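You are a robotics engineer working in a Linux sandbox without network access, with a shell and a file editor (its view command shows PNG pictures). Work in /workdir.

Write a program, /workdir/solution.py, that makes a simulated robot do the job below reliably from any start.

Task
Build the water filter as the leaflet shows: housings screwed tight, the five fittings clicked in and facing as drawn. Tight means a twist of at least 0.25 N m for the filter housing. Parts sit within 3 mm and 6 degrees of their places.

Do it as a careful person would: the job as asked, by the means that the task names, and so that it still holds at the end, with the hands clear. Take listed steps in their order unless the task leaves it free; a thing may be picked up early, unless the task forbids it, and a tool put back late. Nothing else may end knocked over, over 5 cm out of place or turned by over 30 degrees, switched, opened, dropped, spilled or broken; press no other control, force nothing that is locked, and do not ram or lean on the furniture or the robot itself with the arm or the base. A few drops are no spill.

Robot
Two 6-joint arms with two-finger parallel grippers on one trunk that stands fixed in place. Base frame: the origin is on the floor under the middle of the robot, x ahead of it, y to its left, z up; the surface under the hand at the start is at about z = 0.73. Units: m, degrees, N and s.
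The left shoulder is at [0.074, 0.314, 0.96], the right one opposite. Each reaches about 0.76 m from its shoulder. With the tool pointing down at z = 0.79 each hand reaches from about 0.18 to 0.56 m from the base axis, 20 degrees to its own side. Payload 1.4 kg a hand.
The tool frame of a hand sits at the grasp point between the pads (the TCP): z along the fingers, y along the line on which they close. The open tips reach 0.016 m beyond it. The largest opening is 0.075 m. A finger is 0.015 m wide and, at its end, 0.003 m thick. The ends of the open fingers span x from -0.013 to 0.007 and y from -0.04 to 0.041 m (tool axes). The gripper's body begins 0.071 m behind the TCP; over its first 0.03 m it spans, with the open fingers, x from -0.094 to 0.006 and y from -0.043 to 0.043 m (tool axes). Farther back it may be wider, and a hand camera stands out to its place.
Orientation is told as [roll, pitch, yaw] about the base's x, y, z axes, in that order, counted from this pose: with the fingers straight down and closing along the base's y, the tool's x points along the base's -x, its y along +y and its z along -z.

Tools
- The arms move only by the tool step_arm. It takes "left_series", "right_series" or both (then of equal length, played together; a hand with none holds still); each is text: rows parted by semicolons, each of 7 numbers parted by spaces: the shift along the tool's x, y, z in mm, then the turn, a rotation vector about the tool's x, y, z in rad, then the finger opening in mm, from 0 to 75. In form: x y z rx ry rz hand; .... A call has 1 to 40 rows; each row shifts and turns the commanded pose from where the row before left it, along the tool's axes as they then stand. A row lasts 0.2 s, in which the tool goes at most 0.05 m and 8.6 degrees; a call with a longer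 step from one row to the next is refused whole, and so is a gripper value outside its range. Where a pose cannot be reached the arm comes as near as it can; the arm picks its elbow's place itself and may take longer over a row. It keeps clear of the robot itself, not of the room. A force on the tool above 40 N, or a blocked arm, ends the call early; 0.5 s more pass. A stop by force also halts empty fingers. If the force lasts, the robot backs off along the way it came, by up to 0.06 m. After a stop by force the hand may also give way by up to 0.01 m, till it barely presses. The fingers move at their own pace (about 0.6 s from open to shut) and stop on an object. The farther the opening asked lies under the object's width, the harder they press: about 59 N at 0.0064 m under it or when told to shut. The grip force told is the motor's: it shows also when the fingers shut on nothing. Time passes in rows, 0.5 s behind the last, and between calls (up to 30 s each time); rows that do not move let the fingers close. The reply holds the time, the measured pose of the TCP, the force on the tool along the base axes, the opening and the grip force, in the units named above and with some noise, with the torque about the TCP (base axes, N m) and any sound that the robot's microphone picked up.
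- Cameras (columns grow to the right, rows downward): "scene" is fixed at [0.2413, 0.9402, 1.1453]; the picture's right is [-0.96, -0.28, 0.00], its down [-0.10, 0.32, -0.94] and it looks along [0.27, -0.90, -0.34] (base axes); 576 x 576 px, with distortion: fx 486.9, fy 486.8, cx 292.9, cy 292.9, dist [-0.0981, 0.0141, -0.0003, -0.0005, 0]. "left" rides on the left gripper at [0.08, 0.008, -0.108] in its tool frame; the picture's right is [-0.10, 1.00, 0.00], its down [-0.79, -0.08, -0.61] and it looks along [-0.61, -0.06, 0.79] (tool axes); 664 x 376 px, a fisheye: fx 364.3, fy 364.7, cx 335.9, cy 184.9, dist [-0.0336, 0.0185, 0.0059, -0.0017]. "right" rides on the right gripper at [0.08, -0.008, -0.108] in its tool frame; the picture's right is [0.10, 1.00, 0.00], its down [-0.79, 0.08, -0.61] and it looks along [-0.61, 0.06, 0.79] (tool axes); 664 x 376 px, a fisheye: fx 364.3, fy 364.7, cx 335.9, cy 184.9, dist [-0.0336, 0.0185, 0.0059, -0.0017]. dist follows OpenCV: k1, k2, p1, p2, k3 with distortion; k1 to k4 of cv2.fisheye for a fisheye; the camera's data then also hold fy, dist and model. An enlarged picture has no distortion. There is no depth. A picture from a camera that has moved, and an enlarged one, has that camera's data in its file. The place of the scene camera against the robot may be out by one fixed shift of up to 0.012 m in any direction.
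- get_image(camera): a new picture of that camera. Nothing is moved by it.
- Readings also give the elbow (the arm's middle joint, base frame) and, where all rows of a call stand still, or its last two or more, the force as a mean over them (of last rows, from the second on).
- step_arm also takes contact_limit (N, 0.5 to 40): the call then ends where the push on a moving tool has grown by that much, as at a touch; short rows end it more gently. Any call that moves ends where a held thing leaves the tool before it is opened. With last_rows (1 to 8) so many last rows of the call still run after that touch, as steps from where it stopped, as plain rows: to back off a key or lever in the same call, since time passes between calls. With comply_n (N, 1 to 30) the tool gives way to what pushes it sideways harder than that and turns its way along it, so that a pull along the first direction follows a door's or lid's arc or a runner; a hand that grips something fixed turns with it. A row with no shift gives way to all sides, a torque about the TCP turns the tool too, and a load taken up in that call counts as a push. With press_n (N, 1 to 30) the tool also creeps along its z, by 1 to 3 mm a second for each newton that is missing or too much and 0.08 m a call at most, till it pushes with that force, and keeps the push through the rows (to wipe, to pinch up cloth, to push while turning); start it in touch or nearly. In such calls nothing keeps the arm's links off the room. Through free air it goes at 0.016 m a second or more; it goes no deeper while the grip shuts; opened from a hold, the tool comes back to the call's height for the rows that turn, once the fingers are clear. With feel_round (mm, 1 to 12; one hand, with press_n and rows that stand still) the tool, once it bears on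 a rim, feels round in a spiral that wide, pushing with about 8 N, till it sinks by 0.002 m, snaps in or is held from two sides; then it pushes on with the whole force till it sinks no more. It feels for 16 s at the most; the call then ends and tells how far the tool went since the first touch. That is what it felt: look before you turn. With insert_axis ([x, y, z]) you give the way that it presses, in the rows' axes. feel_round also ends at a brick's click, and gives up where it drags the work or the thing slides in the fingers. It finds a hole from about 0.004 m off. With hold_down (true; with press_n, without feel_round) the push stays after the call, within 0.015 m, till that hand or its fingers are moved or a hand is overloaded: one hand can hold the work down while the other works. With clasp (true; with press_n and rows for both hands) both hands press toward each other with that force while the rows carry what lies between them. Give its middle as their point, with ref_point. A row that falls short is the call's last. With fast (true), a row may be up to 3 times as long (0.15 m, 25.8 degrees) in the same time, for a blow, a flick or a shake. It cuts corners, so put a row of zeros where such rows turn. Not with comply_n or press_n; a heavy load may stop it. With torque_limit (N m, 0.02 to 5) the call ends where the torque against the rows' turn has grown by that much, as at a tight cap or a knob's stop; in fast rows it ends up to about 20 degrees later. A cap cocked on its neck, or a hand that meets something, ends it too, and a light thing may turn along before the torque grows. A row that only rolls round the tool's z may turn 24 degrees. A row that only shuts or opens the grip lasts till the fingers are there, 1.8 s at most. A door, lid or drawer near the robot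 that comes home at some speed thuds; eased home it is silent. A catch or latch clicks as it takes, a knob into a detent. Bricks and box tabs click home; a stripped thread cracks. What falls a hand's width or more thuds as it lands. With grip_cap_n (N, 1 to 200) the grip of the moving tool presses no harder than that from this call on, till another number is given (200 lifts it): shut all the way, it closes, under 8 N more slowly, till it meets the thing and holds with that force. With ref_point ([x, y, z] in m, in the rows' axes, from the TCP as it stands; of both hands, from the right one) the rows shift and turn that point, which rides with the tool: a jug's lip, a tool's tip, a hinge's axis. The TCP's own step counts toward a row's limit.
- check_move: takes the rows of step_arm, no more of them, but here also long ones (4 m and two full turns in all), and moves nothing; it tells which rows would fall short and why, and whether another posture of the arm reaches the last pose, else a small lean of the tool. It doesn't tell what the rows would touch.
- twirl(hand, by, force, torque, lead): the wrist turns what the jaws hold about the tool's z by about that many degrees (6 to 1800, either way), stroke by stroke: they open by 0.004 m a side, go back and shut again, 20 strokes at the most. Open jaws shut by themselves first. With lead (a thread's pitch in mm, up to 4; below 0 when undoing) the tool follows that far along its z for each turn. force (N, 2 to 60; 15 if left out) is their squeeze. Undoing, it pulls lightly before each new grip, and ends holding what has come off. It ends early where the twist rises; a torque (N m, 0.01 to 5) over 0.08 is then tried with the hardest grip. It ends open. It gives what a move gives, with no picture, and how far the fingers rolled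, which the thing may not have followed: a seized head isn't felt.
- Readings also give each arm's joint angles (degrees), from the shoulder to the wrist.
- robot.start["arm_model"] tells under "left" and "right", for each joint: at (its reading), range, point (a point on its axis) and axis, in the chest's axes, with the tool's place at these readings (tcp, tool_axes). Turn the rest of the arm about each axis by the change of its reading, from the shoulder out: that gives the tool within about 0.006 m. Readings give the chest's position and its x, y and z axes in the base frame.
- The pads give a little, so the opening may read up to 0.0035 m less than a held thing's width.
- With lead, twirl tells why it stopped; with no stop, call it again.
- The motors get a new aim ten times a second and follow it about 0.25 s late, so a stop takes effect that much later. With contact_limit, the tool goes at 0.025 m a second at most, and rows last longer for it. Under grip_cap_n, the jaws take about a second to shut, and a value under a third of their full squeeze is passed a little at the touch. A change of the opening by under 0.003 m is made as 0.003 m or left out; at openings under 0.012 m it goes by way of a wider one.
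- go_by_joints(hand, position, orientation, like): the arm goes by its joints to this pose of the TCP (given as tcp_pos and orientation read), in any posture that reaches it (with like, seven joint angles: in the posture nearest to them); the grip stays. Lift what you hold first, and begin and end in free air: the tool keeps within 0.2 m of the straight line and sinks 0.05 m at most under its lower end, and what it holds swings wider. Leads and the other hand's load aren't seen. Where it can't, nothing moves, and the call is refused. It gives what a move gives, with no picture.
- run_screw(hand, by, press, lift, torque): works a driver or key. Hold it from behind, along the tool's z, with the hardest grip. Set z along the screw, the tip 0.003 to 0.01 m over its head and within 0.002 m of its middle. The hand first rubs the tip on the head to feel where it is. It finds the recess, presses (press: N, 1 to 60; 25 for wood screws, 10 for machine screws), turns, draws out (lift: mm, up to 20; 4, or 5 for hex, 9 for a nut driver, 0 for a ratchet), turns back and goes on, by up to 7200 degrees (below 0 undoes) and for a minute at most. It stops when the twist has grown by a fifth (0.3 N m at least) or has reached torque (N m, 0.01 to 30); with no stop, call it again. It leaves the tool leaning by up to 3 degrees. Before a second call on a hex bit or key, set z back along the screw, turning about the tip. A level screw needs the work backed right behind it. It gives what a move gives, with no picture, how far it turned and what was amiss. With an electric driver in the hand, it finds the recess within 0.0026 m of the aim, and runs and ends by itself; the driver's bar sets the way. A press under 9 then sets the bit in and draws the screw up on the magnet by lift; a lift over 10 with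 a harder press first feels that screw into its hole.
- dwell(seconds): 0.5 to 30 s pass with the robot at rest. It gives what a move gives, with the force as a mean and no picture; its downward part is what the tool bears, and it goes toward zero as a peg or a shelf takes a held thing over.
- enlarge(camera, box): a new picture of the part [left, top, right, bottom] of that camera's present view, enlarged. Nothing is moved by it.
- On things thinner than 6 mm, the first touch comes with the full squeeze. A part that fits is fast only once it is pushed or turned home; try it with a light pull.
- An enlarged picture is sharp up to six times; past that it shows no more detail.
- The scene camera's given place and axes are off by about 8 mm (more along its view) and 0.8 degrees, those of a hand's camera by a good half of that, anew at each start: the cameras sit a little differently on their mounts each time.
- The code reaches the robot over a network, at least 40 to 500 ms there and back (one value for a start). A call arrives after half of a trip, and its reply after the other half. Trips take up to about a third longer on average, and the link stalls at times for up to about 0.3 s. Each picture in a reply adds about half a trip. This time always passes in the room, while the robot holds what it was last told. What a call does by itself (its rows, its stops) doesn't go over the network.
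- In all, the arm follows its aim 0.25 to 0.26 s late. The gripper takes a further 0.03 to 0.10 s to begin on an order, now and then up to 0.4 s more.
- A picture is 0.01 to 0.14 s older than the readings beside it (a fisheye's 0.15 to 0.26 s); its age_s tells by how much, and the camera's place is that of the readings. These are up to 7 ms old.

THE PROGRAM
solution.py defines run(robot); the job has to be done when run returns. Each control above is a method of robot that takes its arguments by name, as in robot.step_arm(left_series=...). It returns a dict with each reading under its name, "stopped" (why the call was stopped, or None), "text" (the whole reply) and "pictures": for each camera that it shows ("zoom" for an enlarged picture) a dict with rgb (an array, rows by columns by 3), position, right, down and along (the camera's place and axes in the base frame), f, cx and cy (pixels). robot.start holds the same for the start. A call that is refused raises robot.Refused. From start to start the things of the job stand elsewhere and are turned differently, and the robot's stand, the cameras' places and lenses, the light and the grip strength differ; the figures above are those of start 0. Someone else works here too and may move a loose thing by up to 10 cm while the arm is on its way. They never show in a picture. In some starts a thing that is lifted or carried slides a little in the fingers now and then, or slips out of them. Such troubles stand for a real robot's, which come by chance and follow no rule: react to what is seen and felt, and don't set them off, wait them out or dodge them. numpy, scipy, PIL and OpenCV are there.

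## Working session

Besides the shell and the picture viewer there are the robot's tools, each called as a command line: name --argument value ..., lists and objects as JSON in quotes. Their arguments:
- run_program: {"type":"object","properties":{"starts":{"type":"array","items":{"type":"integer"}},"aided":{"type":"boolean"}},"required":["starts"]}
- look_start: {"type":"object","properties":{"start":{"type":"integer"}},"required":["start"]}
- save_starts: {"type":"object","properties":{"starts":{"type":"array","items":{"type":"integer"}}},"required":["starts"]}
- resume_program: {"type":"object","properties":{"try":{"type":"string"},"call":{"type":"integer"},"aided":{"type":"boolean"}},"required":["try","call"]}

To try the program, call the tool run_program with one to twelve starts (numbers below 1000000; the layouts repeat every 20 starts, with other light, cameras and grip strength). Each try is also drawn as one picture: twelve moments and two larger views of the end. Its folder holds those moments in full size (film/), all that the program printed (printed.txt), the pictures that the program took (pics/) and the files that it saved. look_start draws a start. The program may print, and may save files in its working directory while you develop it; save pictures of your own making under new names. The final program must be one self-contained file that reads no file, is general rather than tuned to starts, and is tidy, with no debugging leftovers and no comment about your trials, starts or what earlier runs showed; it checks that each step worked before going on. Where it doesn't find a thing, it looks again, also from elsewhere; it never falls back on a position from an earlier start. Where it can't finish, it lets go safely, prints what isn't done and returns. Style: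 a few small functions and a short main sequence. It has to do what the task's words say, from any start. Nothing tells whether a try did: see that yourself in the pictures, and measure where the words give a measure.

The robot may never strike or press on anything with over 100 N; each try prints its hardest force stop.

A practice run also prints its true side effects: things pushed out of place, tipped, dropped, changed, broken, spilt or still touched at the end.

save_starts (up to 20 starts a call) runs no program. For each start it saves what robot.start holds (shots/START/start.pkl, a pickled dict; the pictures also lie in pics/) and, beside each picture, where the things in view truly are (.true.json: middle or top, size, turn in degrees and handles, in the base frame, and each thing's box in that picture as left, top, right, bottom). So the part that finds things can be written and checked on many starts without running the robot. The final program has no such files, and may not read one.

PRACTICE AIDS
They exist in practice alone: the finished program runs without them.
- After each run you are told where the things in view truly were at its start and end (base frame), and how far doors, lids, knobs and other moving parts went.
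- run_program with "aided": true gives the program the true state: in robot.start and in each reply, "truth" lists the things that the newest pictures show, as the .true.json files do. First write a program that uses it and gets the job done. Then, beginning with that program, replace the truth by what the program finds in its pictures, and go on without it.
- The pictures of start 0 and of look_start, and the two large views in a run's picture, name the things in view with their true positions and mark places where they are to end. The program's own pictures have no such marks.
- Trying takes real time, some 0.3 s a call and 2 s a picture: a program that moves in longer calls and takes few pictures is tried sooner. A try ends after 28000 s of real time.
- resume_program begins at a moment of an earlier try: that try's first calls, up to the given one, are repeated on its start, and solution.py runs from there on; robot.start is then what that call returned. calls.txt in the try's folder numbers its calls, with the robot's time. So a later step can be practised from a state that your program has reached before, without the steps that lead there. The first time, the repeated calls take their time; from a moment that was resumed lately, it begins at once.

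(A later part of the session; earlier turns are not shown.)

```bash
cd /workdir && cat src/s3.py src/s4.py
```

```text
# ---------------------------------------------------------------- the parts

COLLARS = [frame((34.5, y, 0)) for y in (85, 0, -85)]
PORTS = [frame((-45.5, y, 0)) for y in (122, 60, 0, -60, -122)]
BOARD = -30
HEADINGS = range(-90, 91, 10)

# Colours: the logarithms of red and of blue over green, how far off they may be, and the range of brightness.
ANY, BLACK, GREY = (0, 0, 9, 0, 256), (0, -0.05, 0.3, 0, 90), (0, -0.03, 0.2, 100, 256)
BLUE, GREEN, RED = (-0.45, 0.42, 0.38, 0, 256), (-0.7, -0.45, 0.38, 0, 256), (0.9, -0.1, 0.48, 0, 256)
YELLOW, ORANGE, CREAM = (0.1, -0.9, 0.38, 0, 256), (0.48, -0.96, 0.4, 0, 256), (0.08, -0.25, 0.3, 100, 256)


def base_shape():
    shape = Shape().box((-77.5, -145, -26.5), (77.5, 145, 0), 5)
    for at in PORTS:
        shape.circle(6.2, 0, at)
    for at in COLLARS:
        shape.turned([(22.85, 0), (22.85, 13.5)], 19.3, at).turned([(5.4, 0), (5.4, 22.5), (3.9, 24)], at=at)
        shape.loop(carry(at, [(-49.8, -27.2, 0), (-37.6, -27.2, 0), (-37.6, 27.2, 0), (-49.8, 27.2, 0)]))
    return shape


def brace_shape():
    shape = Shape().box((-14, -105, 0), (14, 105, 12))
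    for y in (-85, 0, 85):
        shape.circle(6.8, 12, frame((0, y, 0)))
    return shape


def fitting(*profile):
    """A fitting's round body on its stem."""
    return Shape().turned([(5.6, -14), (5.6, 0)]).turned(profile)


def tap_shape():
    shape = fitting((9.6, 0), (9.6, 23.2))
    bend = [(0, 23.2), (0, 106), (2, 120), (10, 130), (20.5, 135.5), (31, 137), (44, 136.5), (57, 132), (63.3, 120), (64.5, 93)]
    pipe = np.array([(0, -out, up) for out, up in bend])
    for start, way in zip(pipe, np.diff(pipe, axis=0)):
        at = frame(start, (np.degrees(np.arctan2(-way[1], way[2])), 0, 0))
        shape.turned([(5, 0), (5, np.linalg.norm(way))], at=at, rims=False)
    return shape


def elbow_shape():
    nozzle = [(7.2, 10), (7.2, 24.1), (7.8, 24.1), (7.8, 28.9)]
    return fitting((9.8, 0), (9.8, 30)).turned(nozzle, at=frame((0, 0, 21.6), (-90, 0, 0)))


@dataclass(eq=False)
class Kind:
    """Heights are those of a part's own origin, counted from the base's top."""
    shape: Shape
    paint: tuple = ANY  # its colour
    spot: tuple = (0, 0, 15)  # a point that shows this colour
    turns: tuple = (0,)  # the ways it may face
    stands: float = -14  # where it waits
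    mouth: float = 14  # where it meets its socket
    seat: float = 0  # where it ends
    grips: tuple = ()  # where the TCP may go, seen along the hand's heading
    leans: tuple = ()
    headings: range = HEADINGS
    width: float = 0
    squeeze: float = 40
    in_port: "Kind" = None  # how it is gripped once it stands in its port, if not in the same way


BASE = Kind(base_shape(), turns=range(-30, 31, 5), stands=0)
RING = Kind(Shape().turned([(28.9, 0.7), (28.9, 4.6)], 23.4), stands=-22, mouth=13.5,
            grips=[(-5, 26, 17.5)], leans=(28, 32, 36), headings=range(-10, 11, 10), width=5, squeeze=20)
CARTRIDGE = Kind(Shape().turned([(17.1, 0), (17.1, 6.3), (17.1, 84.7), (17.1, 91.2), (5.2, 91.2), (5.2, 101)]),
                 spot=(0, 0, 50), stands=BOARD, mouth=24, grips=[(-4, 0, 64)], leans=(28, 34, 40), width=34, squeeze=25)
CAP = Kind(Shape().turned([(20, 0), (20, 10.7), (17, 15.2)]), GREEN, (0, 0, 10), stands=BOARD, mouth=102, seat=91.5,
           grips=[(-6, 0, 17.5)], leans=(28, 34, 40), width=40, squeeze=20)
HOUSING = Kind(Shape().turned([(27.35, 0), (27.35, 114), (20, 118.4), (5.7, 118.4), (5.7, 132)]), BLUE, (0, 0, 70),
               stands=BOARD, mouth=14.5, seat=5, grips=[(-3, 0, z) for z in (60, 78, 94)], leans=(47, 55, 62, 69),
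               width=54.5)
BRACE = Kind(brace_shape(), GREY, (0, 42, 12), range(-90, 90, 10), stands=BOARD, mouth=137, seat=123.4,
             grips=[(-42, 0, 17)], leans=(35, 40, 45), headings=range(-90, 91, 180), width=28, squeeze=60)
GAUGE = Kind(fitting((18.5, 9.1), (18.5, 24.7)).circle(16.9, 24.7), GREY, (6, 6, 25),
             grips=[(-4, 0, 24)], leans=(35, 40, 45, 50), width=37)
DRAIN = Kind(fitting((10.92, 0.6), (10.92, 17.3), (9.6, 18.3)), RED,
             grips=[(-8, 0, 19)], leans=(30, 35, 40, 45), width=21.6)
VALVE = Kind(fitting((10.5, 0), (10.5, 8.5)).box((-5.1, -18.5, 9.2), (5.1, 18.5, 23.8), 2.5), YELLOW, (0, 0, 20),
             range(-90, 90, 30), grips=[(-5, 0, 24)], leans=(30, 35, 40, 45), headings=range(1), width=37)
TAP = Kind(tap_shape(), turns=range(-180, 180, 15),
           grips=[(-5, 0, 42)], leans=(57, 60), headings=range(-30, 1, 10), width=10.2, squeeze=50)
ELBOW = Kind(elbow_shape(), GREY, (0, 0, 24), range(-180, 180, 30),
             grips=[(-9, 0, 22)], leans=(42, 45, 48), headings=range(77, 78), width=19.6)
ELBOW.in_port = replace(ELBOW, grips=[(-4, 9.5, 24)], leans=(25, 30, 45), headings=range(1), width=38.7)

# How far a part may lie from where it is thought to be: shifts and turns, in the hand's axes if it is held.
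ROUGH = (5, 5, 0.5, 0.2, 0.2, 4)
STANDING = (1.2, 1.2, 0.5, 0.2, 0.2, 2)
HELD = (2, 0.7, 2, 1, 1.2, 1)
LOOSELY_HELD = (2, 0.7, 2, 3, 2, 3)
SEATED = (0.4, 0.4, 1.5, 0.8, 0.8, 2)
FIXED = (0.001,) * 6


class Part:
    """A thing of the job. Its place is told against the base, or against the hand that holds it."""

    def __init__(self, name, kind, socket=None, place=None):
        self.name, self.kind, self.shape, self.socket = name, kind, kind.shape, socket
        self.hand, self.place, self.spread, self.share, self.home = None, place, STANDING, 0, None

    @property
    def goal(self):
        return raised(self.socket, self.kind.seat)

    @property
    def pose(self):
        return self.hand.pose @ self.place if self.hand else self.place

    def pass_to(self, hand, spread):
        pose = self.pose
        self.hand, self.place, self.spread = hand, inverse(hand.pose) @ pose if hand else pose, spread

    def edges_in(self, picture, blockers, pose=None):
        """The edges that it shows; a stem is hidden unless it is held."""
        edges = picture.visible(self.shape, self.pose if pose is None else pose, blockers)
        return edges if self.hand or self.kind is BASE else edges[edges[:, 2] > -0.1]

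    def moved(self, step):
        """Its place after a small step. A held part turns about the pads; a round one shows no turn of its own."""
        place = frame(step[:3], step[3:]) @ self.place if self.hand else nudged(self.place, step)
        return place if len(self.kind.turns) > 1 else turned_by(place, -yaw_of(inverse(self.place) @ place))


# ---------------------------------------------------------------- the bench


NARROW, WIDE = (10, 8, 6, 4, 3, 2), (24, 20, 16, 12, 9, 6, 4, 3, 2)


class Bench:
    """What is known of the base, the parts and the two hands."""

    def __init__(self, robot):
        self.left, self.right = self.arms = Arm(robot, "left"), Arm(robot, "right")
        self.base, self.parts = Part("base", BASE, place=np.eye(4)), []
        self.base.spread = FIXED

    def blockers(self, but, viewer):
        """All that may hide a part from an arm's camera."""
        things = [(part.shape, part.pose, 1) for part in [self.base, *self.parts] if part is not but]
        things += [(gripper(round(arm.width)), arm.pose, 2) for arm in self.arms]
        return things + [(CAMERA_BODY, self.other(viewer).pose, 2)]

    def snapshot(self):
        return [(thing, vars(thing).copy()) for thing in (*self.arms, self.base, *self.parts)]

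    @staticmethod
    def restore(snapshot):
        for thing, values in snapshot:
            vars(thing).update(values)

    def observe(self, arms, parts=()):
        """Take a picture with each arm, and fit the arms' errors and the parts' places to them all at once.
        Each part, the base too, is left with the share of its edges that were met."""
        pictures, parts = [arm.picture() for arm in arms], [self.base, *parts]
        before, tries = self.snapshot(), []
        for suspect in ("nothing", "slide", "arms"):
            self.restore(before)
            if suspect == "slide" and not any([self.find_slide(arms, pictures, part) for part in parts if part.hand]):
                continue
            for arm in arms * (suspect == "arms"):
                arm.doubt = arm.doubt + np.diag(np.r_[4, 4, 0, 0, 0, 1, np.zeros(12), np.full(6, 0.3)] ** 2)
            met = self.match(arms, pictures, parts, WIDE if suspect == "arms" else NARROW)
            shares = [part.share for part in parts]
            tries.append((share_of(met) + sum(shares[1:2]) - 0.1 * len(tries), self.snapshot()))
            if all(hit > 0.65 * count for hit, count in met if count > 15):
                break
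        self.restore(max(tries, key=lambda entry: entry[0])[1])
        shares = [part.share for part in parts]
        if max(shares) < 0.45:
            self.restore(before)
        for part, share in zip(parts, shares):
            part.share = share
        for arm, picture in zip(arms, pictures):
            picture.pose, picture.blockers = arm.pose @ arm.mount, [(gripper(round(arm.width)), arm.pose, 2)]
        return pictures

    def find_slide(self, arms, pictures, part):
        """Put a held part at the height between the pads that suits the pictures best; tell if that is a new one."""
        poses, scores = [raised(part.pose, -drop) for drop in range(0, 46, 3)], 0
        for arm, picture in zip(arms, pictures):
            picture.pose, blockers = arm.pose @ arm.mount, self.blockers(part, arm)
            rims = [part.edges_in(picture, blockers, pose) for pose in poses]
            rims = [edges[np.abs(edges[:, 5]) < 0.5] for edges in rims]
            scores += np.array([edge_scores(picture, edges, (inverse(picture.pose) @ pose)[None], 3)[0]
                                * min(len(edges), 30) ** 0.5 if len(edges) else 0 for edges, pose in zip(rims, poses)])
        part.place = inverse(part.hand.pose) @ poses[scores.argmax()]
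        return scores.argmax() > 0

    def match(self, arms, pictures, parts, reaches, start=None):
        errors, places = [arm.errors for arm in arms], [part.place for part in parts]
        cuts = np.cumsum([24] * len(arms) + [6] * len(parts))
        doubt = block_diag(*[arm.doubt for arm in arms], *[np.diag(part.spread) ** 2 for part in parts])

        def apply(x):
            steps = np.split(x, cuts)
            for arm, error, step in zip(arms, errors, steps):
                arm.errors = error + step
            for part, place, step in zip(parts, places, steps[len(arms):]):
                part.place = place
                part.place = part.moved(step)
            for arm, picture in zip(arms, pictures):
                picture.pose = arm.pose @ arm.mount
            poses = [part.pose for part in parts]
            return [inverse(picture.pose) @ pose for picture in pictures for pose in poses]
        x = np.zeros(len(doubt)) if start is None else start
        for stage in (reaches, (3, 2, 2)):
            apply(x)
            sights = [(picture, part.edges_in(picture, self.blockers(part, arm)))
                      for arm, picture in zip(arms, pictures) for part in parts]
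            x, rest, met = fit(sights, apply, doubt, x, stage)
        apply(x)
        for arm, cut in zip(arms, cuts):
            arm.doubt = rest[cut - 24:cut, cut - 24:cut]
        for k, part in enumerate(parts):
            part.share = share_of(met[k::len(parts)])
        return met

    def other(self, arm):
        return self.right if arm is self.left else self.left

    def load(self, arm):
        return [part for part in self.parts if part.hand is arm]

    def beneath(self, part):
        """The other parts that have been put on this part's socket."""
        return [other for other in self.parts
                if other is not part and np.linalg.norm(other.pose[:2, 3] - part.socket[:2, 3]) < 10]

    def cloud(self, but=(), hands=()):
        """Points on all that is in the way, with hands at these poses."""
        points = [carry(part.pose, part.shape.skin) for part in [self.base, *self.parts] if part not in but]
        return np.vstack(points + [carry(pose, HAND_SKIN) for pose in hands])

    def surroundings(self, but, places):
        """The cloud for working at these places, without what the part there stands on."""
        cloud = self.cloud(but)
        for place in places:
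            offset = cloud - place[:3, 3]
            cloud = cloud[(offset[:, 2] > 1) | (np.linalg.norm(offset, axis=1) > 60)]
        return cloud

    def room(self, pose, cloud, width, load=()):
        """How near a hand at this pose, and the parts it holds, come to the points of the cloud or the board."""
        points = carry(inverse(pose), cloud)
        points = points[np.all(np.abs(points - (0, 0, -60)) < (140, 140, 180), axis=1)]
        solids = [(gripper(round(width)), np.eye(4)), (CAMERA_BODY, np.eye(4))]
        solids += [(part.shape, part.place) for part in load]
        gaps = [shape.distances(carry(inverse(at), points)).min(initial=99) for shape, at in solids]
        lows = [carry(pose, CAMERA_CORNERS)] + [carry(pose @ part.place, part.shape.edges[:, :3]) for part in load]
        return min(*gaps, np.vstack(lows)[:, 2].min() - BOARD)

    def comfort(self, arm, poses, cloud, width):
        """A mark for working at these poses: up to 0 where the joints and the hand have room to spare."""
        joints = [arm.joints_for(pose) for pose in poses]
        spare = min(map(leeway, joints))
        if spare < 2:
            return -np.inf
        room = min(self.room(pose, cloud, width) for pose in poses)
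        twist = max(abs(angles[4] - 90) + abs(angles[5]) for angles in joints)
        return -(max(0, 40 - spare) / 8) ** 2 - (max(0, 16 - room) / 3) ** 2 - (twist / 50) ** 2 - (joints[0][0] / 25) ** 2

    def travel(self, arm, goal):
        """Take the hand to a pose over and round whatever is in the way."""
        if arm.adrift:
            arm.reset_aim()
        start, load, width = arm.pose, self.load(arm), max(arm.width, arm.opening)
        cloud = self.cloud(load, [self.other(arm).pose])
        least = min(20, *(self.room(pose, cloud, width, load) - 2 for pose in (start, goal)))
        spare = min(4, *(leeway(arm.joints_for(pose)) - 1 for pose in (start, goal)))
        low = min(start[2, 3], goal[2, 3])
        for rise, back in sorted(itertools.product(range(0, 241, 20), range(0, 201, 40)), key=sum):
            ends = [frame((-back, 0, max(0, low + rise - pose[2, 3]))) @ pose for pose in (start, goal)]
            route = [start, *ends, goal]
            if all(leeway(joints) > max(0, spare) for joints in arm.path(route, 40)) and all(
                    self.room(pose, cloud, width, load) > least for pose in along(route, 12)):
                return arm.move(*route[1:])
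        raise Trouble(f"no free way for the {arm.name} hand")

    def watch(self, part, pose, hands):
        """Take the free hand to where its camera has a good second view of a part that the other hand brings to
        a pose, clear of all the poses that this hand is to take, of which the first is the one to be watched."""
        arm, target = self.other(part.hand), carry(pose, (0, 0, 10))
        cloud, picture, views = self.cloud([], hands), Picture(arm.lens, None), []
        first = target - carry(hands[0] @ part.hand.mount, (0, 0, 0))
        things = [(thing.shape, thing.pose, 1) for thing in self.parts if not thing.hand]
        things += [(gripper(round(part.hand.width)), hands[0], 2), (CAMERA_BODY, hands[0], 2)]
        for lean, heading, distance in itertools.product((0, 20, 40), range(-100, 101, 20), (210, 260, 310, 360)):
            view = hand_pose((0, 0, 0), lean, heading)
            view = frame(target - carry(view @ arm.mount, (0, 0, distance))) @ view
            if leeway(arm.joints_for(view)) > 15 and self.room(view, cloud, OPEN) > 35:
                picture.pose, blockers = view @ arm.mount, things + [(gripper(OPEN), view, 2)]
                seen = len(picture.visible(part.shape, pose, blockers))
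                base = len(picture.visible(BASE.shape, self.base.pose, blockers + [(part.shape, pose, 1)]))
                across = np.linalg.norm(np.cross(first, picture.pose[:3, 2]))
                views.append((seen * base ** 0.5 * across ** 2 / distance, view))
        if not views:
            return []
        arm.opening = OPEN
        self.travel(arm, max(views, key=lambda entry: entry[0])[1])
        return [arm]

    def park(self, arm):
        rest = arm.own(hand_pose((300, 440 * arm.side, 980), 10, 10 * arm.side))
        if np.linalg.norm(between(rest, arm.pose)[:3]) > 50:
            self.travel(arm, rest)
```

```bash
cd /workdir && cat src/s5.py src/s6.py
```

```text
# ---------------------------------------------------------------- finding things

# Where a hand looks from: ahead of the robot, out to its own side of the base, height, lean and heading.
VIEWS = [(370, 70, 950, 7, -15), (330, 200, 950, 15, -35), (350, 290, 950, 0, -20), (410, 330, 950, 0, 0),
         (330, 360, 950, -8, 5)]
MORE_VIEWS = [(420, 150, 960, 10, 10), (300, 260, 950, -10, -10), (320, 420, 950, 10, -30), (320, 100, 950, 0, 0)]
TILE = grid((35, 5), (35, 5), (0, 1))


def painted(picture, points, paint, slack):
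    colours, shown = picture.colours(points)
    red, green, blue = np.log(colours + 8).T
    tinted = np.hypot(red - green - paint[0], blue - green - paint[1]) < paint[2] * slack
    return shown & tinted & (paint[3] / slack <= colours.max(1)) & (colours.max(1) < paint[4] * slack)


def likely_places(pictures, kind, extent, others=(), slack=1, blur=2):
    """Upright poses within this extent of the base, the one that suits the pictures' colours and edges best first."""
    found = []
    for middle in grid(*[(size, 75) for size in extent], (0, 1)) + (-30, 0, kind.stands):
        places = middle + TILE
        for other in others:
            places = places[other.shape.distances(carry(inverse(other.pose), places + (0, 0, 5))) > 6]
        near = [picture for picture in pictures if np.linalg.norm(picture.pose[:2, 3] - middle[:2]) < 420]
        for turn in kind.turns if len(places) else ():
            centre = frame(middle, (0, 0, turn))
            poses, scores = np.tile(centre, (len(places), 1, 1)), np.zeros(len(places))
            poses[:, :3, 3] = places
            for picture in near:
                right = painted(picture, places + centre[:3, :3] @ kind.spot, kind.paint, slack)
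                edges = picture.visible(kind.shape, centre) if right.any() else np.zeros((0, 6))
                edges = edges if kind is BASE else edges[edges[:, 2] > -0.1]
                if len(edges) > 12:
                    seen = inverse(picture.pose) @ poses[right]
                    scores[right] += edge_scores(picture, edges[::1 + len(edges) // 70], seen, blur)
            found.append((scores.max(), poses[scores.argmax()]))
    return [pose for score, pose in sorted(found, key=lambda entry: -entry[0]) if score > 0]


def find_base(bench, arm):
    """Look for the base with an arm whose errors are not known yet."""
    picture, before, tries = arm.picture(), bench.snapshot(), [(0.68, bench.snapshot())]
    for pose in likely_places([picture], BASE, (80, 230), blur=4)[:4]:
        bench.restore(before)
        arm.errors, arm.placed = np.r_[between(CHEST, inverse(pose) @ arm.own(CHEST)), arm.errors[6:]], True
        for reaches in (WIDE, NARROW):
            arm.doubt = np.diag(ERROR_SPREAD ** 2)
            bench.match([arm], [picture], [bench.base], reaches)
        tries.append((bench.base.share, bench.snapshot()))
    bench.restore(max(tries, key=lambda entry: entry[0])[1])


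def look_round(bench, views):
    """Pictures of the board from both hands, each with its true pose."""
    pictures = []
    for arm in bench.arms:
        bench.park(bench.other(arm))
        for ahead, out, height, lean, heading in views:
            beside = inverse(bench.left.own(np.eye(4)))[1, 3] + out * arm.side
            with suppress(Trouble):
                bench.travel(arm, arm.own(hand_pose((ahead, beside, height), lean, heading * arm.side)))
            if not arm.placed and arm.find_mount() > 0.6:
                find_base(bench, arm)
            if arm.placed:
                pictures += bench.observe([arm])
    return pictures


def measure(bench, part, pictures):
    """Fit a standing part's place to earlier pictures. Returns how well they bear it out."""
    things = [(thing.shape, thing.pose, 1) for thing in (bench.base, *bench.parts)]
    for reaches in ((7, 5, 4), (3, 2, 2)):
        sights = [(picture, part.edges_in(picture, things + picture.blockers)) for picture in pictures]
        step, _, met = fit(sights, lambda x: [inverse(picture.pose) @ part.moved(x) for picture in pictures],
                           np.diag(ROUGH) ** 2, reaches=reaches)
        part.place = part.moved(step)
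    return share_of(met)


def locate(bench, part, pictures, slack):
    """Add a part to the bench if the pictures show one of its kind that is not known yet."""
    tries = [(0.62, None)]
    for pose in likely_places(pictures, part.kind, (150, 450), [bench.base, *bench.parts], slack)[:24]:
        part.place, part.spread = pose, STANDING
        tries.append((measure(bench, part, pictures), part.place))
        if len(tries) > 6 and max(share for share, _ in tries) > 0.7:
            break
    part.share, part.place = max(tries, key=lambda entry: entry[0])
    if part.place is not None:
        bench.parts.append(part)


def search(bench, wanted):
    """Find the base and these parts. For any that are missed, allow for glare and look again from elsewhere."""
    bench.parts, pictures = [part for part in bench.parts if part not in wanted], []
    for views in (VIEWS, MORE_VIEWS):
        pictures += look_round(bench, views)
        for slack, part in itertools.product((1, 1.6, 2.5), wanted):
            if part not in bench.parts:
                locate(bench, part, pictures, slack)
        missing = ["base"] * (not all(arm.placed for arm in bench.arms))
        missing += [part.name for part in wanted if part not in bench.parts]
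        if not missing:
            return
    raise Trouble("not found: " + ", ".join(missing))


# ---------------------------------------------------------------- taking and leaving


class Missing(Trouble):
    """A part is not where it was thought to be."""


def backed(pose, distance=45):
    """The hand's pose a little above this one and drawn back along the fingers."""
    return raised(pose, 10) @ frame((0, 0, -distance))


def carried_to(part, pose):
    """The hand's pose that brings the part it holds to this pose."""
    return pose @ inverse(part.place)


def height_over(part, pose):
    return part.pose[2, 3] - pose[2, 3]


@dataclass
class Hold:
    """A way to take a part, and how far round from its socket's axes the part is then set down."""
    arm: Arm
    grasp: np.ndarray
    spin: float
    mark: float


def choose_hold(bench, part, goal, rise, spin_cost=0, roll=0):
    """The most comfortable way to take a part and to bring it down onto the goal from a height."""
    kind, start, holds = part.kind, upright(part.pose), [Hold(None, None, 0, -np.inf)]
    cloud, width = bench.surroundings([part, *bench.beneath(part)], [start, goal]), min(OPEN, kind.width + 16)
    for arm, grip, lean in itertools.product(bench.arms, kind.grips, kind.leans):
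        def grasp(heading, roll=0):
            return frame(turn=(0, 0, heading)) @ frame(turn=(roll, 0, 0)) @ hand_pose(grip, lean)

        def marks(headings, poses_for):
            return {heading: bench.comfort(arm, poses_for(heading), cloud, width) for heading in headings}
        takes = marks(kind.headings, lambda heading: [start @ grasp(heading), backed(start @ grasp(heading))])
        if max(takes.values()) > -np.inf:
            sets = marks(HEADINGS if spin_cost < np.inf else kind.headings, lambda heading: [
                raised(goal, share * rise) @ grasp(heading, share * roll) for share in (0, 0.5, 1)])
            for first, last in itertools.product(takes, sets):
                mark = takes[first] + sets[last] - (spin_cost if last != first else 0)
                holds.append(Hold(arm, grasp(first), last - first, mark))
    return max(holds, key=lambda hold: hold.mark)


def check_grip(part):
    """Make sure that the fingers are still shut on the part."""
    if abs(part.hand.width - part.kind.width) > 2.5 + 0.08 * part.kind.width:
        part.pass_to(None, STANDING)
        raise Missing(f"the {part.name} is not in the fingers")


def seize(bench, part, hold):
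    """Shut the hand on a part."""
    arm, kind = hold.arm, part.kind
    if arm is None:
        raise Trouble(f"the {part.name} is out of reach")
    bench.park(bench.other(arm))
    arm.opening = min(OPEN, kind.width + (13 if kind is RING else 20))
    bench.travel(arm, backed(upright(part.pose) @ hold.grasp))
    bench.observe([arm], [part])
    if part.share < 0.45:
        raise Missing(f"the {part.name} is not where it was")
    arm.settle(upright(part.pose) @ hold.grasp, (2, 2, 1 if kind is RING else 2), 10)
    arm.grip(0, kind.squeeze)
    arm.drive([], 3)
    part.pass_to(arm, LOOSELY_HELD if kind in (RING, TAP) else HELD)
    if kind is not RING:
        part.place[1, 3] = inverse(hold.grasp)[1, 3]
    check_grip(part)


def take(bench, part, hold):
    """Lift a part, and measure how it lies in the fingers."""
    seize(bench, part, hold)
    arm, part.home, gripped = hold.arm, upright(part.pose), part.place
    arm.move(raised(arm.pose, 20), pace=4)
    arm.move(raised(arm.pose, 20), pace=8)
    check_grip(part)
    bench.observe([arm], [part])
    if height_over(part, part.home) < 15:
        raise Trouble(f"the {part.name} does not come up")
    if np.linalg.norm(between(gripped, part.place)[:3]) > 10:
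        raise Trouble(f"the {part.name} has slid in the fingers")


def leave(bench, part, pose, spread=SEATED):
    """Let go of a part that rests at about this pose, draw the hand back and look at it."""
    arm = part.hand
    arm.ease()
    part.hand, part.place, part.spread = None, pose, spread
    arm.grip(min(OPEN, part.kind.width + 14))
    arm.move(raised(arm.pose, 10), backed(arm.pose), pace=8)
    bench.observe([arm], [part])


def spiral(radius):
    """Points about a millimetre apart on a spiral, in stretches of a dozen."""
    share = np.sqrt(np.linspace(0, 1, int(4 * radius ** 2)))
    angle = 2 * np.pi * radius * share
    points = radius * share[:, None] * np.c_[np.cos(angle), np.sin(angle), 0 * angle]
    return [points[first:first + 13] for first in range(0, len(points) - 1, 12)]


def enter(bench, part, mouth, arms, marks=(), depth=3):
    """Bring a held part down into its socket, which it meets at the pose mouth, by sliding it round on the rim."""
    arm = part.hand
    for radius in (3, 3, 4, 4, 5, 5, 6):
        arm.lower(carried_to(part, raised(mouth, 8)), 10)
        check_grip(part)
        bench.observe(arms, [part, *marks])
        arm.settle(carried_to(part, raised(mouth, 2.5)), (1.3, 1.3, 2), 8)
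        for offsets in spiral(radius):
            arm.rub(carried_to(part, raised(mouth, -2)), mouth[:3, 3], offsets, 2.5)
            if height_over(part, mouth) < -depth:
                return arm.ease()
        arm.ease()
        arm.move(raised(arm.pose, 10), pace=4)
    raise Trouble(f"the {part.name} does not go in")


def bring(bench, part, goal, marks=(), watched=True, over=22, depth=3):
    """Carry a held part to a height over the mouth of its socket and start it into it. Returns the arms that see it."""
    arm, mouth = part.hand, raised(goal, part.kind.mouth - part.kind.seat)
    hands = [carried_to(part, raised(mouth, z)) for z in (8, over / 2, over)] + [carried_to(part, goal)]
    bench.travel(arm, carried_to(part, raised(mouth, over)))
    arms = [arm] + (bench.watch(part, raised(mouth, 8), hands + [backed(hands[-1])]) if watched else [])
    check_grip(part)
    bench.observe(arms, [part, *marks])
    if over > 40:
        arm.settle(carried_to(part, raised(mouth, over - 20)), (1.5, 1.5, 3), 16)
        arm.move(carried_to(part, raised(mouth, 26)), pace=5)
        bench.observe(arms, [part, *marks])
    enter(bench, part, mouth, arms, marks, depth)
    return arms


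def sink(part, goal):
    """Let a part down in its socket as far as it goes."""
    arm = part.hand
    arm.move(carried_to(part, raised(goal, -3)), pace=3, free=False)
    for force in (4, 8):
        if height_over(part, goal) > 2.5:
            check_grip(part)
            arm.push(carried_to(part, goal), goal[:3, 3], (0, 0, -force))


def check_seated(part, allowed=2.5):
    if part.share < 0.45 or abs(height_over(part, part.goal)) > allowed:
        raise Trouble(f"the {part.name} is not seated")


def put_back(bench, part):
    """Stand a held part where it was taken from."""
    arm = part.hand
    arm.ease()
    if np.linalg.norm(between(part.home, part.pose)[:3]) > 15:
        arm.move(raised(arm.pose, 20), pace=5)
        bench.travel(arm, carried_to(part, raised(part.home, 25)))
        bench.observe([arm], [part])
        if part.socket[0, 3] < 0:
            enter(bench, part, raised(part.home, part.kind.mouth), [arm])
        else:
            arm.settle(carried_to(part, raised(part.home, 4)), (1.3, 1.3, 2), 20)
    sink(part, part.home)
    leave(bench, part, part.home, STANDING)
```

```bash
cd /workdir && cat src/s7.py; cat dev/e21.py; cat dev/hooks.py dev/common.py dev/trace.py
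```

```text
# ---------------------------------------------------------------- the steps of the leaflet


def fit_ring(bench, part):
    """The ring is barely wider than its collar: hook its free side over the rim, pull it tight and let it fall."""
    hold = choose_hold(bench, part, raised(part.goal, RING.mouth), 25, roll=20)
    take(bench, part, hold)
    arm, heading = hold.arm, yaw_of(hold.grasp)
    collar = turned_by(part.socket, heading + hold.spin)

    def hooked(pull, height, tilt):
        ring = collar @ frame((0, pull - 22.85, RING.mouth + height), (tilt, 0, 0)) @ frame((0, 23.7, 0))
        return carried_to(part, turned_by(ring, -heading))
    bench.travel(arm, hooked(-7, 18, 20))
    for _ in range(6):
        check_grip(part)
        bench.observe([arm], [part])
        arm.settle(hooked(-7, -6, 20), (1, 2.5, 1.5), 22)
        arm.move(hooked(9, -6, 20), pace=3, free=False)
        fingertip = carry(inverse(part.place), FINGERTIP)[2]
        arm.move(hooked(9, -5.5 - fingertip, 7), pace=3, free=False)
        bench.observe([arm], [part])
        aside, ahead = (inverse(collar) @ part.pose)[:2, 3]
        if abs(aside) < 1.8 and 0.2 < ahead < 4:
            leave(bench, part, part.goal, FIXED)
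            return press_ring(bench, part, arm, collar)
        arm.move(hooked(-3, 8, 12), hooked(-7, 18, 20), pace=6)
    raise Trouble(f"the {part.name} does not go over its collar")


def ring_is_down(part, picture):
    """Whether the picture is dark all round the collar's foot."""
    def brightness(radius):
        points = carry(part.goal, Shape().circle(radius, 2).edges[:, :3])
        colours, shown = picture.colours(points)
        return colours[shown & ~BASE.shape.hides(points, picture.pose[:3, 3], 1)].max(1)
    foot, beside = brightness(27.8), brightness(37)
    return min(len(foot), len(beside)) > 12 and np.mean(foot < 0.35 * np.median(beside)) > 0.9


def press_ring(bench, part, arm, collar):
    """A falling ring may wedge at a slant: press it down with the fingers astride the collar."""
    arm.opening = 50.5
    for turn in (0, 0, 25, -25):
        astride = turned_by(collar, turn) @ hand_pose((0, 0, 0), 32) @ frame(-FINGERTIP)
        arm.settle(raised(astride, 22), (2.5, 1.2, 3), 14)
        arm.move(raised(astride, 3), pace=3, free=False)
        arm.move(raised(astride, 22), backed(raised(astride, 12)), pace=6)
        if ring_is_down(part, *bench.observe([arm])):
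            return
    raise Trouble(f"the {part.name} is not seated")


def fit_on_peg(bench, part):
    """Stand a cartridge on its spigot, or a cap on its cartridge."""
    marks, goal = [other for other in bench.beneath(part) if other.kind is not RING], part.goal
    for cartridge in marks:
        goal = frame((*carry(cartridge.pose, (0, 0, 100))[:2], part.kind.seat))
    hold = choose_hold(bench, part, goal, 40)
    take(bench, part, hold)
    goal = turned_by(goal, hold.spin)
    bring(bench, part, goal, marks, watched=False)
    sink(part, goal)
    leave(bench, part, goal)
    check_seated(part)


def landmarks(bench, part):
    """The cartridges and housings on the other collars: they stay in view where the base is hidden."""
    tallest = {}
    for other in sorted(bench.parts, key=lambda other: other.shape.skin[:, 2].max()):
        if other is not part and other.spread == SEATED and other.kind.stands == BOARD:
            tallest[round(other.pose[1, 3] / 85)] = other
    return [other for other in tallest.values() if other not in bench.beneath(part) or part.kind is BRACE]


def fit_housing(bench, part):
    """Lower a housing over its cartridge onto the start of its thread."""
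    hold = choose_hold(bench, part, raised(part.goal, 5), 120)
    take(bench, part, hold)
    goal = turned_by(part.goal, hold.spin)
    bring(bench, part, goal, landmarks(bench, part), over=116, depth=1.3)
    hold.arm.push(carried_to(part, raised(goal, 6)), goal[:3, 3], (0, 0, -5))
    leave(bench, part, raised(goal, 7))
    if part.share < 0.45 or height_over(part, goal) > 9:
        raise Trouble(f"the {part.name} is not on its thread")


def choose_stroke(bench, part):
    """The arm, the lean and the headings with which a housing can be turned farthest in one stroke."""
    cloud, strokes = bench.cloud([part, *bench.beneath(part)]), []
    for arm, lean in itertools.product(bench.arms, (46, 52, 58)):
        def free(heading):
            pose = screwing_pose(part, lean, heading)
            return leeway(arm.joints_for(pose)) > 17 and bench.room(pose, cloud, 68) > 9
        runs = [list(run) for fits, run in itertools.groupby(range(90, -91, -5), free) if fits]
        strokes += [(arm, lean, run) for run in runs]
    if not strokes:
        raise Trouble(f"the {part.name} is out of reach")
    arm, lean, run = max(strokes, key=lambda stroke: len(stroke[2]))
    return arm, lean, run[max(0, len(run) - 21) // 2:][:21]


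def screwing_pose(part, lean, heading):
    return turned_by(part.socket, heading) @ hand_pose((-3, 0, 111), lean)


def tighten(bench, part):
    """Screw a housing down, stroke by stroke, till the twist has risen by well over 0.25 N m.
    The squeeze is kept so low that the pads slip before the thread comes to harm."""
    arm, lean, headings = choose_stroke(bench, part)
    first, last, heading = headings[0], headings[-1], headings[len(headings) // 2]

    def swing(start, end, down=0):
        steps = np.linspace(start, end, 2 + int(abs(end - start) / 8))[1:]
        arm.move(*[raised(screwing_pose(part, lean, step), -down) for step in steps], pace=45, free=not down)
        return arm.reply[f"{arm.name}_moment"][2]
    bench.park(bench.other(arm))
    arm.opening = 68
    bench.travel(arm, backed(screwing_pose(part, lean, heading)))
    bench.observe([arm], [part, *landmarks(bench, part)])
    arm.move(screwing_pose(part, lean, heading), pace=8)
    idle, turned, twist, squeeze = [], 0, 0, 21
    while twist < 0.4 and turned < 1700 and squeeze < 50:
        swing(heading, first)
        arm.grip(0, squeeze)
        heading, slips = first, 0
        while heading > last and twist < 0.4 and slips < 6:
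            step = min(heading - last, 3 if twist > 0.13 else 20 if turned > 800 else 100)
            reading = swing(heading, heading - step, down=2)
            twist = reading - np.median(idle) if idle else 0
            if twist < 0.13:
                idle.append(reading)
            else:
                slips += 1
            heading, turned = heading - step, turned + step
        squeeze += 7 * (slips == 6)
        arm.ease()
        arm.grip(66)
    arm.move(backed(arm.pose), pace=8)
    part.place = part.goal
    bench.observe([arm], [part, *landmarks(bench, part)])
    if twist < 0.4:
        raise Trouble(f"the {part.name} does not get tight")
    check_seated(part)


def fit_brace(bench, part):
    """The pegs are at the edge of the arms' reach, so the brace goes on tipped a little toward the robot."""
    goal = part.goal @ frame(turn=(0, -9, 0))
    part.place = turned_by(part.place, 180 * round(-yaw_of(part.place) / 180))
    hold = choose_hold(bench, part, goal, 30, spin_cost=np.inf)
    take(bench, part, hold)
    bring(bench, part, goal, landmarks(bench, part), over=18)
    sink(part, raised(part.goal @ frame(turn=(0, -5, 0)), 2))
    leave(bench, part, part.goal)
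    check_seated(part)


def start_fitting(bench, part):
    """Stand a fitting in its port. It stays in the hand unless it had to be brought turned aside."""
    hold = choose_hold(bench, part, part.goal, 35, spin_cost=15)
    take(bench, part, hold)
    goal = turned_by(part.goal, hold.spin)
    bring(bench, part, goal)
    part.home = raised(goal, 2.5)
    hold.arm.push(carried_to(part, part.home), goal[:3, 3], (0, 0, -4))
    if hold.spin:
        leave(bench, part, part.home)


def turn_square(bench, part):
    """Take hold of a fitting that stands in its port and turn it to face as drawn."""
    part.kind, goal = part.kind.in_port or part.kind, raised(part.goal, height_over(part, part.goal))
    seize(bench, part, choose_hold(bench, part, goal, 0, spin_cost=np.inf))
    part.hand.move(carried_to(part, goal), pace=12, free=False)


def click_in(bench, part):
    """Push a fitting harder and harder till it is heard to click."""
    for force in (10, 24, 28, 32, 34, 34, 36, 36):
        if not part.hand:
            turn_square(bench, part)
        check_grip(part)
        arm = part.hand
        if "snap" in arm.push(carried_to(part, raised(part.goal, 2)), part.goal[:3, 3], (0, 0, -force)):
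            leave(bench, part, part.goal)
            return check_seated(part)
        if arm.adrift:
            leave(bench, part, raised(part.goal, 2))
    raise Trouble(f"the {part.name} does not click in")


# ---------------------------------------------------------------- the job


def clear_hands(bench):
    """Put down what is held, open the fingers and take both hands away."""
    for arm in bench.arms:
        for part in bench.load(arm):
            with suppress(Trouble):
                put_back(bench, part)
            part.pass_to(None, STANDING)
        with suppress(Trouble):
            arm.ease()
            arm.grip(min(OPEN, arm.width + 14))
            arm.move(raised(arm.pose, 20), pace=5)
    for arm in bench.arms:
        bench.park(arm)


def do(bench, step, part):
    """Do a step, with up to three fresh beginnings."""
    for left in (3, 2, 1, 0):
        try:
            return step(bench, part)
        except Trouble as trouble:
            if not left:
                raise
            print(f"Trying again: {trouble}.")
            clear_hands(bench)
            if isinstance(trouble, Missing):
                search(bench, [part])


def parts_of_the_kit():
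    """All parts by name, those that are easiest to find first."""
    parts = [Part(f"{name} {k + 1}", kind) for name, kind in (("housing", HOUSING), ("cap", CAP)) for k in range(3)]
    parts += [Part(f"{name} cartridge", replace(CARTRIDGE, paint=paint), COLLARS[k])
              for name, paint, k in (("resin", ORANGE, 2), ("carbon", BLACK, 1), ("sediment", CREAM, 0))]
    parts += [Part(f"ring {k + 1}", RING) for k in range(3)] + [Part("brace", BRACE, COLLARS[1])]
    parts += [Part(name, kind, PORTS[k]) for name, kind, k in
              (("drain", DRAIN, 2), ("valve", VALVE, 3), ("gauge", GAUGE, 1), ("tap", TAP, 4), ("elbow", ELBOW, 0))]
    return {part.name: part for part in parts}


def share_out(parts):
    """Give each of the parts that are alike a collar."""
    for kind in (RING, CAP):
        alike = sorted((part for part in parts if part.kind is kind), key=lambda part: part.pose[1, 3])
        for part, collar in zip(alike, COLLARS):
            part.socket = collar
    outer, middle, inner = sorted((part for part in parts if part.kind is HOUSING), key=lambda part: part.pose[1, 3])
    outer.socket, inner.socket, middle.socket = COLLARS


def steps_of_the_leaflet(parts):
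    def in_turn(word):
        return sorted((part for part in parts.values() if word in part.name), key=lambda part: -part.socket[1, 3])
    steps = [(fit_ring, part) for part in in_turn("ring")]
    steps += [(fit_on_peg, part) for part in in_turn("cartridge") + in_turn("cap")]
    steps += [(step, part) for part in in_turn("housing") for step in (fit_housing, tighten)]
    steps += [(fit_brace, parts["brace"])]
    fittings = [parts[name] for name in ("drain", "valve", "gauge", "elbow", "tap")]
    return steps + [(step, part) for part in fittings for step in (start_fitting, click_in)]


def run(robot):
    bench, parts = Bench(robot), parts_of_the_kit()
    steps = [(None, part) for part in parts.values()]
    try:
        search(bench, list(parts.values()))
        share_out(parts.values())
        steps = steps_of_the_leaflet(parts)
        while steps:
            do(bench, *steps[0])
            steps.pop(0)
        print("The filter is built.")
    except (Trouble, robot.Refused) as trouble:
        print(f"Given up: {trouble}. Not fitted: {', '.join(dict.fromkeys(part.name for _, part in steps))}.")
    with suppress(Trouble, robot.Refused):
        clear_hands(bench)
def trial(robot):
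    b=Bench(robot);P=parts_of_the_kit();search(b,list(P.values()));share_out(P.values())
    for k in range(3):b.parts.append(Part('phantom%d'%k,HOUSING,COLLARS[k],raised(COLLARS[k],5)))
    b.parts.append(Part('phantomb',BRACE,COLLARS[1],raised(COLLARS[1],123.4)))
    for n in('gauge','elbow','tap'):
        try:do(b,start_fitting,P[n]);do(b,click_in,P[n])
        except Trouble as t:print('GAVE UP',t);clear_hands(b)
    for a,n,views in((b.left,'elbow',[(-10,0,110,0,0),(-60,0,100,10,0),(-30,40,110,0,-40)]),(b.right,'tap',[(-10,-30,180,8,10),(-70,-30,170,5,0),(-50,-130,150,15,60),(-110,-60,100,35,20)])):
        b.park(b.other(a));a.opening=OPEN
        for x,y,z,l,h in views:
            try:b.travel(a,P[n].goal@hand_pose((x,y,z),l,h));b.observe([a])
            except Trouble as t:print('VIEW',n,x,t)
    p=P['tap'];turn_square(b,p);a=p.hand
    for F in(34,36,38):
        a.push(carried_to(p,p.goal),p.goal[:3,3],(0,0,-F))
        if a.adrift:break
    leave(b,p,p.goal)
# ---- development hooks
import os,pickle,time,base64,zlib,traceback
np.set_printoptions(precision=2,suppress=True,linewidth=220)
LOG=[]
class Spy:
    def __init__(s,robot):s.r=robot;s.start=dict(robot.start,pictures=robot.start.get('pictures') or pickle.load(open('/workdir/shots/7/start.pkl','rb'))['pictures']);s.Refused=robot.Refused;s.n=0;s.last=robot.start;s.truth=robot.start.get('truth')
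    def __getattr__(s,k):
        f=getattr(s.r,k)
        def g(**a):
            r=f(**a);s.n+=1;s.last=r
            if r.get('truth'):s.truth=r['truth']
            extra={k2:v for k2,v in r.items() if k2 not in('pictures','truth','text','stopped','clock','taken') and not k2.startswith(('left_','right_','chest','left joints','right joints')) }
            if extra or r.get('stopped'):print('  #',s.n,(r.get('stopped') or '')[:70],str(extra)[:260])
            LOG.append(dict(n=s.n,call=k,args=a,r={k2:v for k2,v in r.items() if k2 not in('pictures','text')}))
            return r
        return g
def truth(robot,name,near):
    c=[t for t in robot.truth or[] if name in t['name']]
    if not c:return None
    t=min(c,key=lambda t:np.linalg.norm(np.array(t['centre'])*1000-near))
    return 'T%d,%d,%d/%s/%s'%(*(np.array(t['centre'])*1000-O).round(),t.get('yaw'),t.get('tilt'))
def snap(robot,picture,tag,sets=()):
    im=cv2.resize(np.ascontiguousarray(picture.data['rgb']),None,fx=2,fy=2,interpolation=cv2.INTER_CUBIC)
    cols=[(255,0,255),(0,255,255),(255,255,0),(255,0,0),(0,255,0)]
    for i,(e,pose) in enumerate(sets):
        for u in picture.project(carry(inverse(picture.pose)@pose,e[:,:3])):cv2.circle(im,tuple(np.round(((u+.5)*2-.5)*16).astype(int).tolist()),12,cols[i%5],-1,cv2.LINE_AA,4)
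    cv2.imwrite('v%04d_%s.jpg'%(robot.n,tag.replace(' ','_')),im[::-1,::-1,::-1],[1,88])

import builtins
_OUT=open('out.txt','w') if not os.path.exists('solution.py') or not os.path.exists('src') else None
def print(*a,**k):
    if _OUT:builtins.print(*a,file=_OUT,flush=True)
    else:builtins.print(*a,**k)
O=np.array([532.5,55,775])
def known(b):
    P=parts_of_the_kit();at={'ring':[(395,y,753) for y in(267,345,423)],'cap':[(495,y,745) for y in(265,345,425)],'housing':[(595,y,745) for y in(-155,-240,-325)]}
    for n,ps in at.items():
        for k,p in enumerate(ps):P['%s %d'%(n,k+1)].place=frame(p-O)
    for n,p in(('sediment cartridge',(595,345,745)),('carbon cartridge',(595,425,745)),('resin cartridge',(595,265,745)),('brace',(380,55,745)),('gauge',(385,-265,761)),('drain',(385,-140,761)),('valve',(385,-200,761)),('elbow',(385,-330,761)),('tap',(479,-175,761))):P[n].place=frame(p-O)
    b.parts=list(P.values());share_out(b.parts);return P
def save(b,tag):pickle.dump(state(b),open('state_%s.pkl'%tag,'wb'))
def state(b):
    r=b.left.robot
    return dict(arms=[{k:v for k,v in a.__dict__.items() if k not in('robot','lens','reply','picture')} for a in b.arms],parts={p.name:{k:(v.name if isinstance(v,Arm) else v) for k,v in p.__dict__.items() if k not in('kind','shape')} for p in b.parts},n=r.n)
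def load(b,path):
    st=pickle.load(open('/workdir/runs/'+path,'rb'));P=known(b);b.left.robot.n=st['n']
    for a,d in zip(b.arms,st['arms']):a.__dict__.update(d)
    if 'base' in st:
        for a in b.arms:a.errors=a.errors-np.r_[O,np.zeros(21)];a.adrift=False;a.placed=a is b.left
        for n,d in st['parts'].items():
            if n[:3] in('rin','cap','sed','car','res'):
                p=P[n[:-1]+' %d'%(int(n[-1])+1) if n[-1].isdigit() else n+' cartridge'];p.place=frame(-O)@d['place'] if n[:3]!='rin' else p.goal;p.spread=SEATED
        return P
    for p in b.parts:
        p.__dict__.update(st['parts'][p.name])
        if p.hand:p.hand=getattr(b,p.hand)
    return P
TN={'tap':'spout','rin':'sealing','sed':'sediment','car':'carbon','res':'resin','cap':'cap','hou':'housing','bra':'brace','gau':'gauge','dra':'drain','elb':'elbow','val':'valve'}
def tr(b,part):return truth(b.left.robot,TN[part.name[:3]],part.pose[:3,3]+O)
def f1(v):return '['+' '.join('%.1f'%x for x in v)+']'
def pv(P):return between(np.eye(4),P)
def auto(robot):
    import glob,re
    c=[]
    for f in glob.glob('/workdir/runs/*/out.txt'):
        for tag,t in re.findall(r'STEP (\S+) call \d+ t(\d+)',open(f).read()):
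            if abs(int(t)-robot.start['clock'])<2.5:
                p=f.split('/')[-2]+'/state_%s.pkl'%tag;st=pickle.load(open('/workdir/runs/'+p,'rb'))
                c.append((sum(np.abs(d['joints']-np.delete(robot.start[d['name']+'_joint angles'],2)).sum() for d in st['arms']),p,tag))
    e,p,tag=min(c);print('RESUME',p,'%.1f'%e);b=Bench(robot);P=load(b,p)
    steps=steps_of_the_leaflet(P);k=['%s_%s'%(s.__name__,q.name.replace(' ','')) for s,q in steps].index(tag)
    return b,P,steps[k:]
def carry_on(robot):
    b,P,steps=auto(robot)
    for s,p in steps[:globals().get('NSTEPS')]:
        try:do(b,s,p)
        except Trouble as t:print('GAVE UP',t);clear_hands(b)
    clear_hands(b)
import sys,functools
SPY=[];OBS=[]
def _wrap():
    global ring_is_down,_obs,choose_hold,choose_stroke,do,locate,find_base,run,_run
    _obs=obs=Bench.observe
    def observe(b,arms,parts=(),**k):
        st=state(b);A=[a.pose for a in arms];Q=[p.place for p in parts];pics=obs(b,arms,parts,**k);tag=sys._getframe(1).f_code.co_name
        print(' %d %s b%.2f'%(arms[0].robot.n,tag,b.base.share),*[f1(between(P,a.pose)[:3]) for P,a in zip(A,arms)],*['%s %.2f d%s at%s %s'%(p.name[:9],p.share,f1(between(q,p.place)[:3]),f1(pv(p.pose)),tr(b,p) or'') for p,q in list(zip(parts,Q))[:1]],*['%.2f'%p.share for p in parts[1:]],'w%.1f'%arms[0].width)
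        for a,pic in zip(arms,pics):snap(a.robot,pic,(parts[0].name[:9] if parts else '')+'_'+tag+'_'+a.name[0],[(p.edges_in(pic,b.blockers(p,a)),p.pose) for p in[b.base,*parts]])
        OBS.append(dict(st=st,tag=tag,arms=[a.name for a in arms],parts=[p.name for p in parts],truth=arms[0].robot.truth,data=[{k:v for k,v in p.data.items() if k!='rgb'} for p in pics],png=[cv2.imencode('.png',np.ascontiguousarray(p.data['rgb']))[1] for p in pics],after=state(b)))
        return pics
    Bench.observe=observe
    mv=Arm.move
    def move(a,*g,**k):
        mv(a,*g,**k);tag=sys._getframe(1).f_code.co_name
        if k.get('free')==False:print('    ~',a.robot.n,tag,'%.0f'%yaw_of(g[-1]),f1(between(g[-1],a.pose)[:3]),'M',a.reply[a.name+'_moment'][2],'w%.1f'%a.width)
    Arm.move=move
    rb=Arm.rub
    def rub(a,P,*g):
        rb(a,P,*g);print('    rub',a.robot.n,f1(between(P,a.pose)))
    Arm.rub=rub
    pu=Arm.push
    def push(a,P,pt,F):
        h=pu(a,P,pt,F);print('    push',a.robot.n,F[2],f1(between(P,a.pose)),h);return h
    Arm.push=push
    wa=Bench.watch
    def watch(b,*a):
        r=wa(b,*a);print('  eye',f1(r[0].pose[:3,3]) if r else 'NONE');return r
    Bench.watch=watch
    ch,cs,d,lo,fb=choose_hold,choose_stroke,do,locate,find_base
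    def choose_hold(b,part,*a,**k):
        h=ch(b,part,*a,**k)
        if h.arm:print('HOLD',part.name,h.arm.name,'z %.0f lean %.0f head %.0f spin %.0f mark %.1f'%(h.grasp[2,3],np.degrees(np.arccos(-h.grasp[2,2])),yaw_of(h.grasp),h.spin,h.mark))
        return h
    def choose_stroke(b,part):
        r=cs(b,part);print('STROKE',r[0].name,r[1],r[2][0],r[2][-1]);return r
    def do(b,step,part):
        r=b.left.robot;tag='%s_%s'%(step.__name__,part.name.replace(' ',''))
        b.left.drive([],1);save(b,tag);print('STEP',tag,'call',r.n,'t%.0f cpu%.0f'%(b.left.reply['clock'],time.process_time()))
        return d(b,step,part)
    def locate(b,part,pics,sl):
        lo(b,part,pics,sl);print('  found',part.name,'%.2f'%part.share,f1(pv(part.pose)[[0,1,5]]+(*O[:2],0)) if part.place is not None else 'NO')
    def find_base(b,a):
        fb(b,a);print('  base',a.name,a.placed,'%.2f'%b.base.share,f1(a.errors[:12]))
    rd=ring_is_down
    def ring_is_down(part,pic):
        r=rd(part,pic);print('    down',r,tr(None,part) if 0 else truth(SPY[0],'sealing',part.pose[:3,3]+O));return r
    _run=run
    def run(robot,f=None):
        robot=Spy(robot);SPY[:]=[robot]
        try:(f or (globals().get('trial') or (carry_on if robot.start['clock']>1 else _run)))(robot)
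        except Exception:print(traceback.format_exc())
        print('END t%.0f cpu%.0f'%(robot.last.get('clock',0),time.process_time()));pickle.dump(LOG,open('log.pkl','wb'));pickle.dump(OBS,open('obs.pkl','wb'))
_wrap()
```

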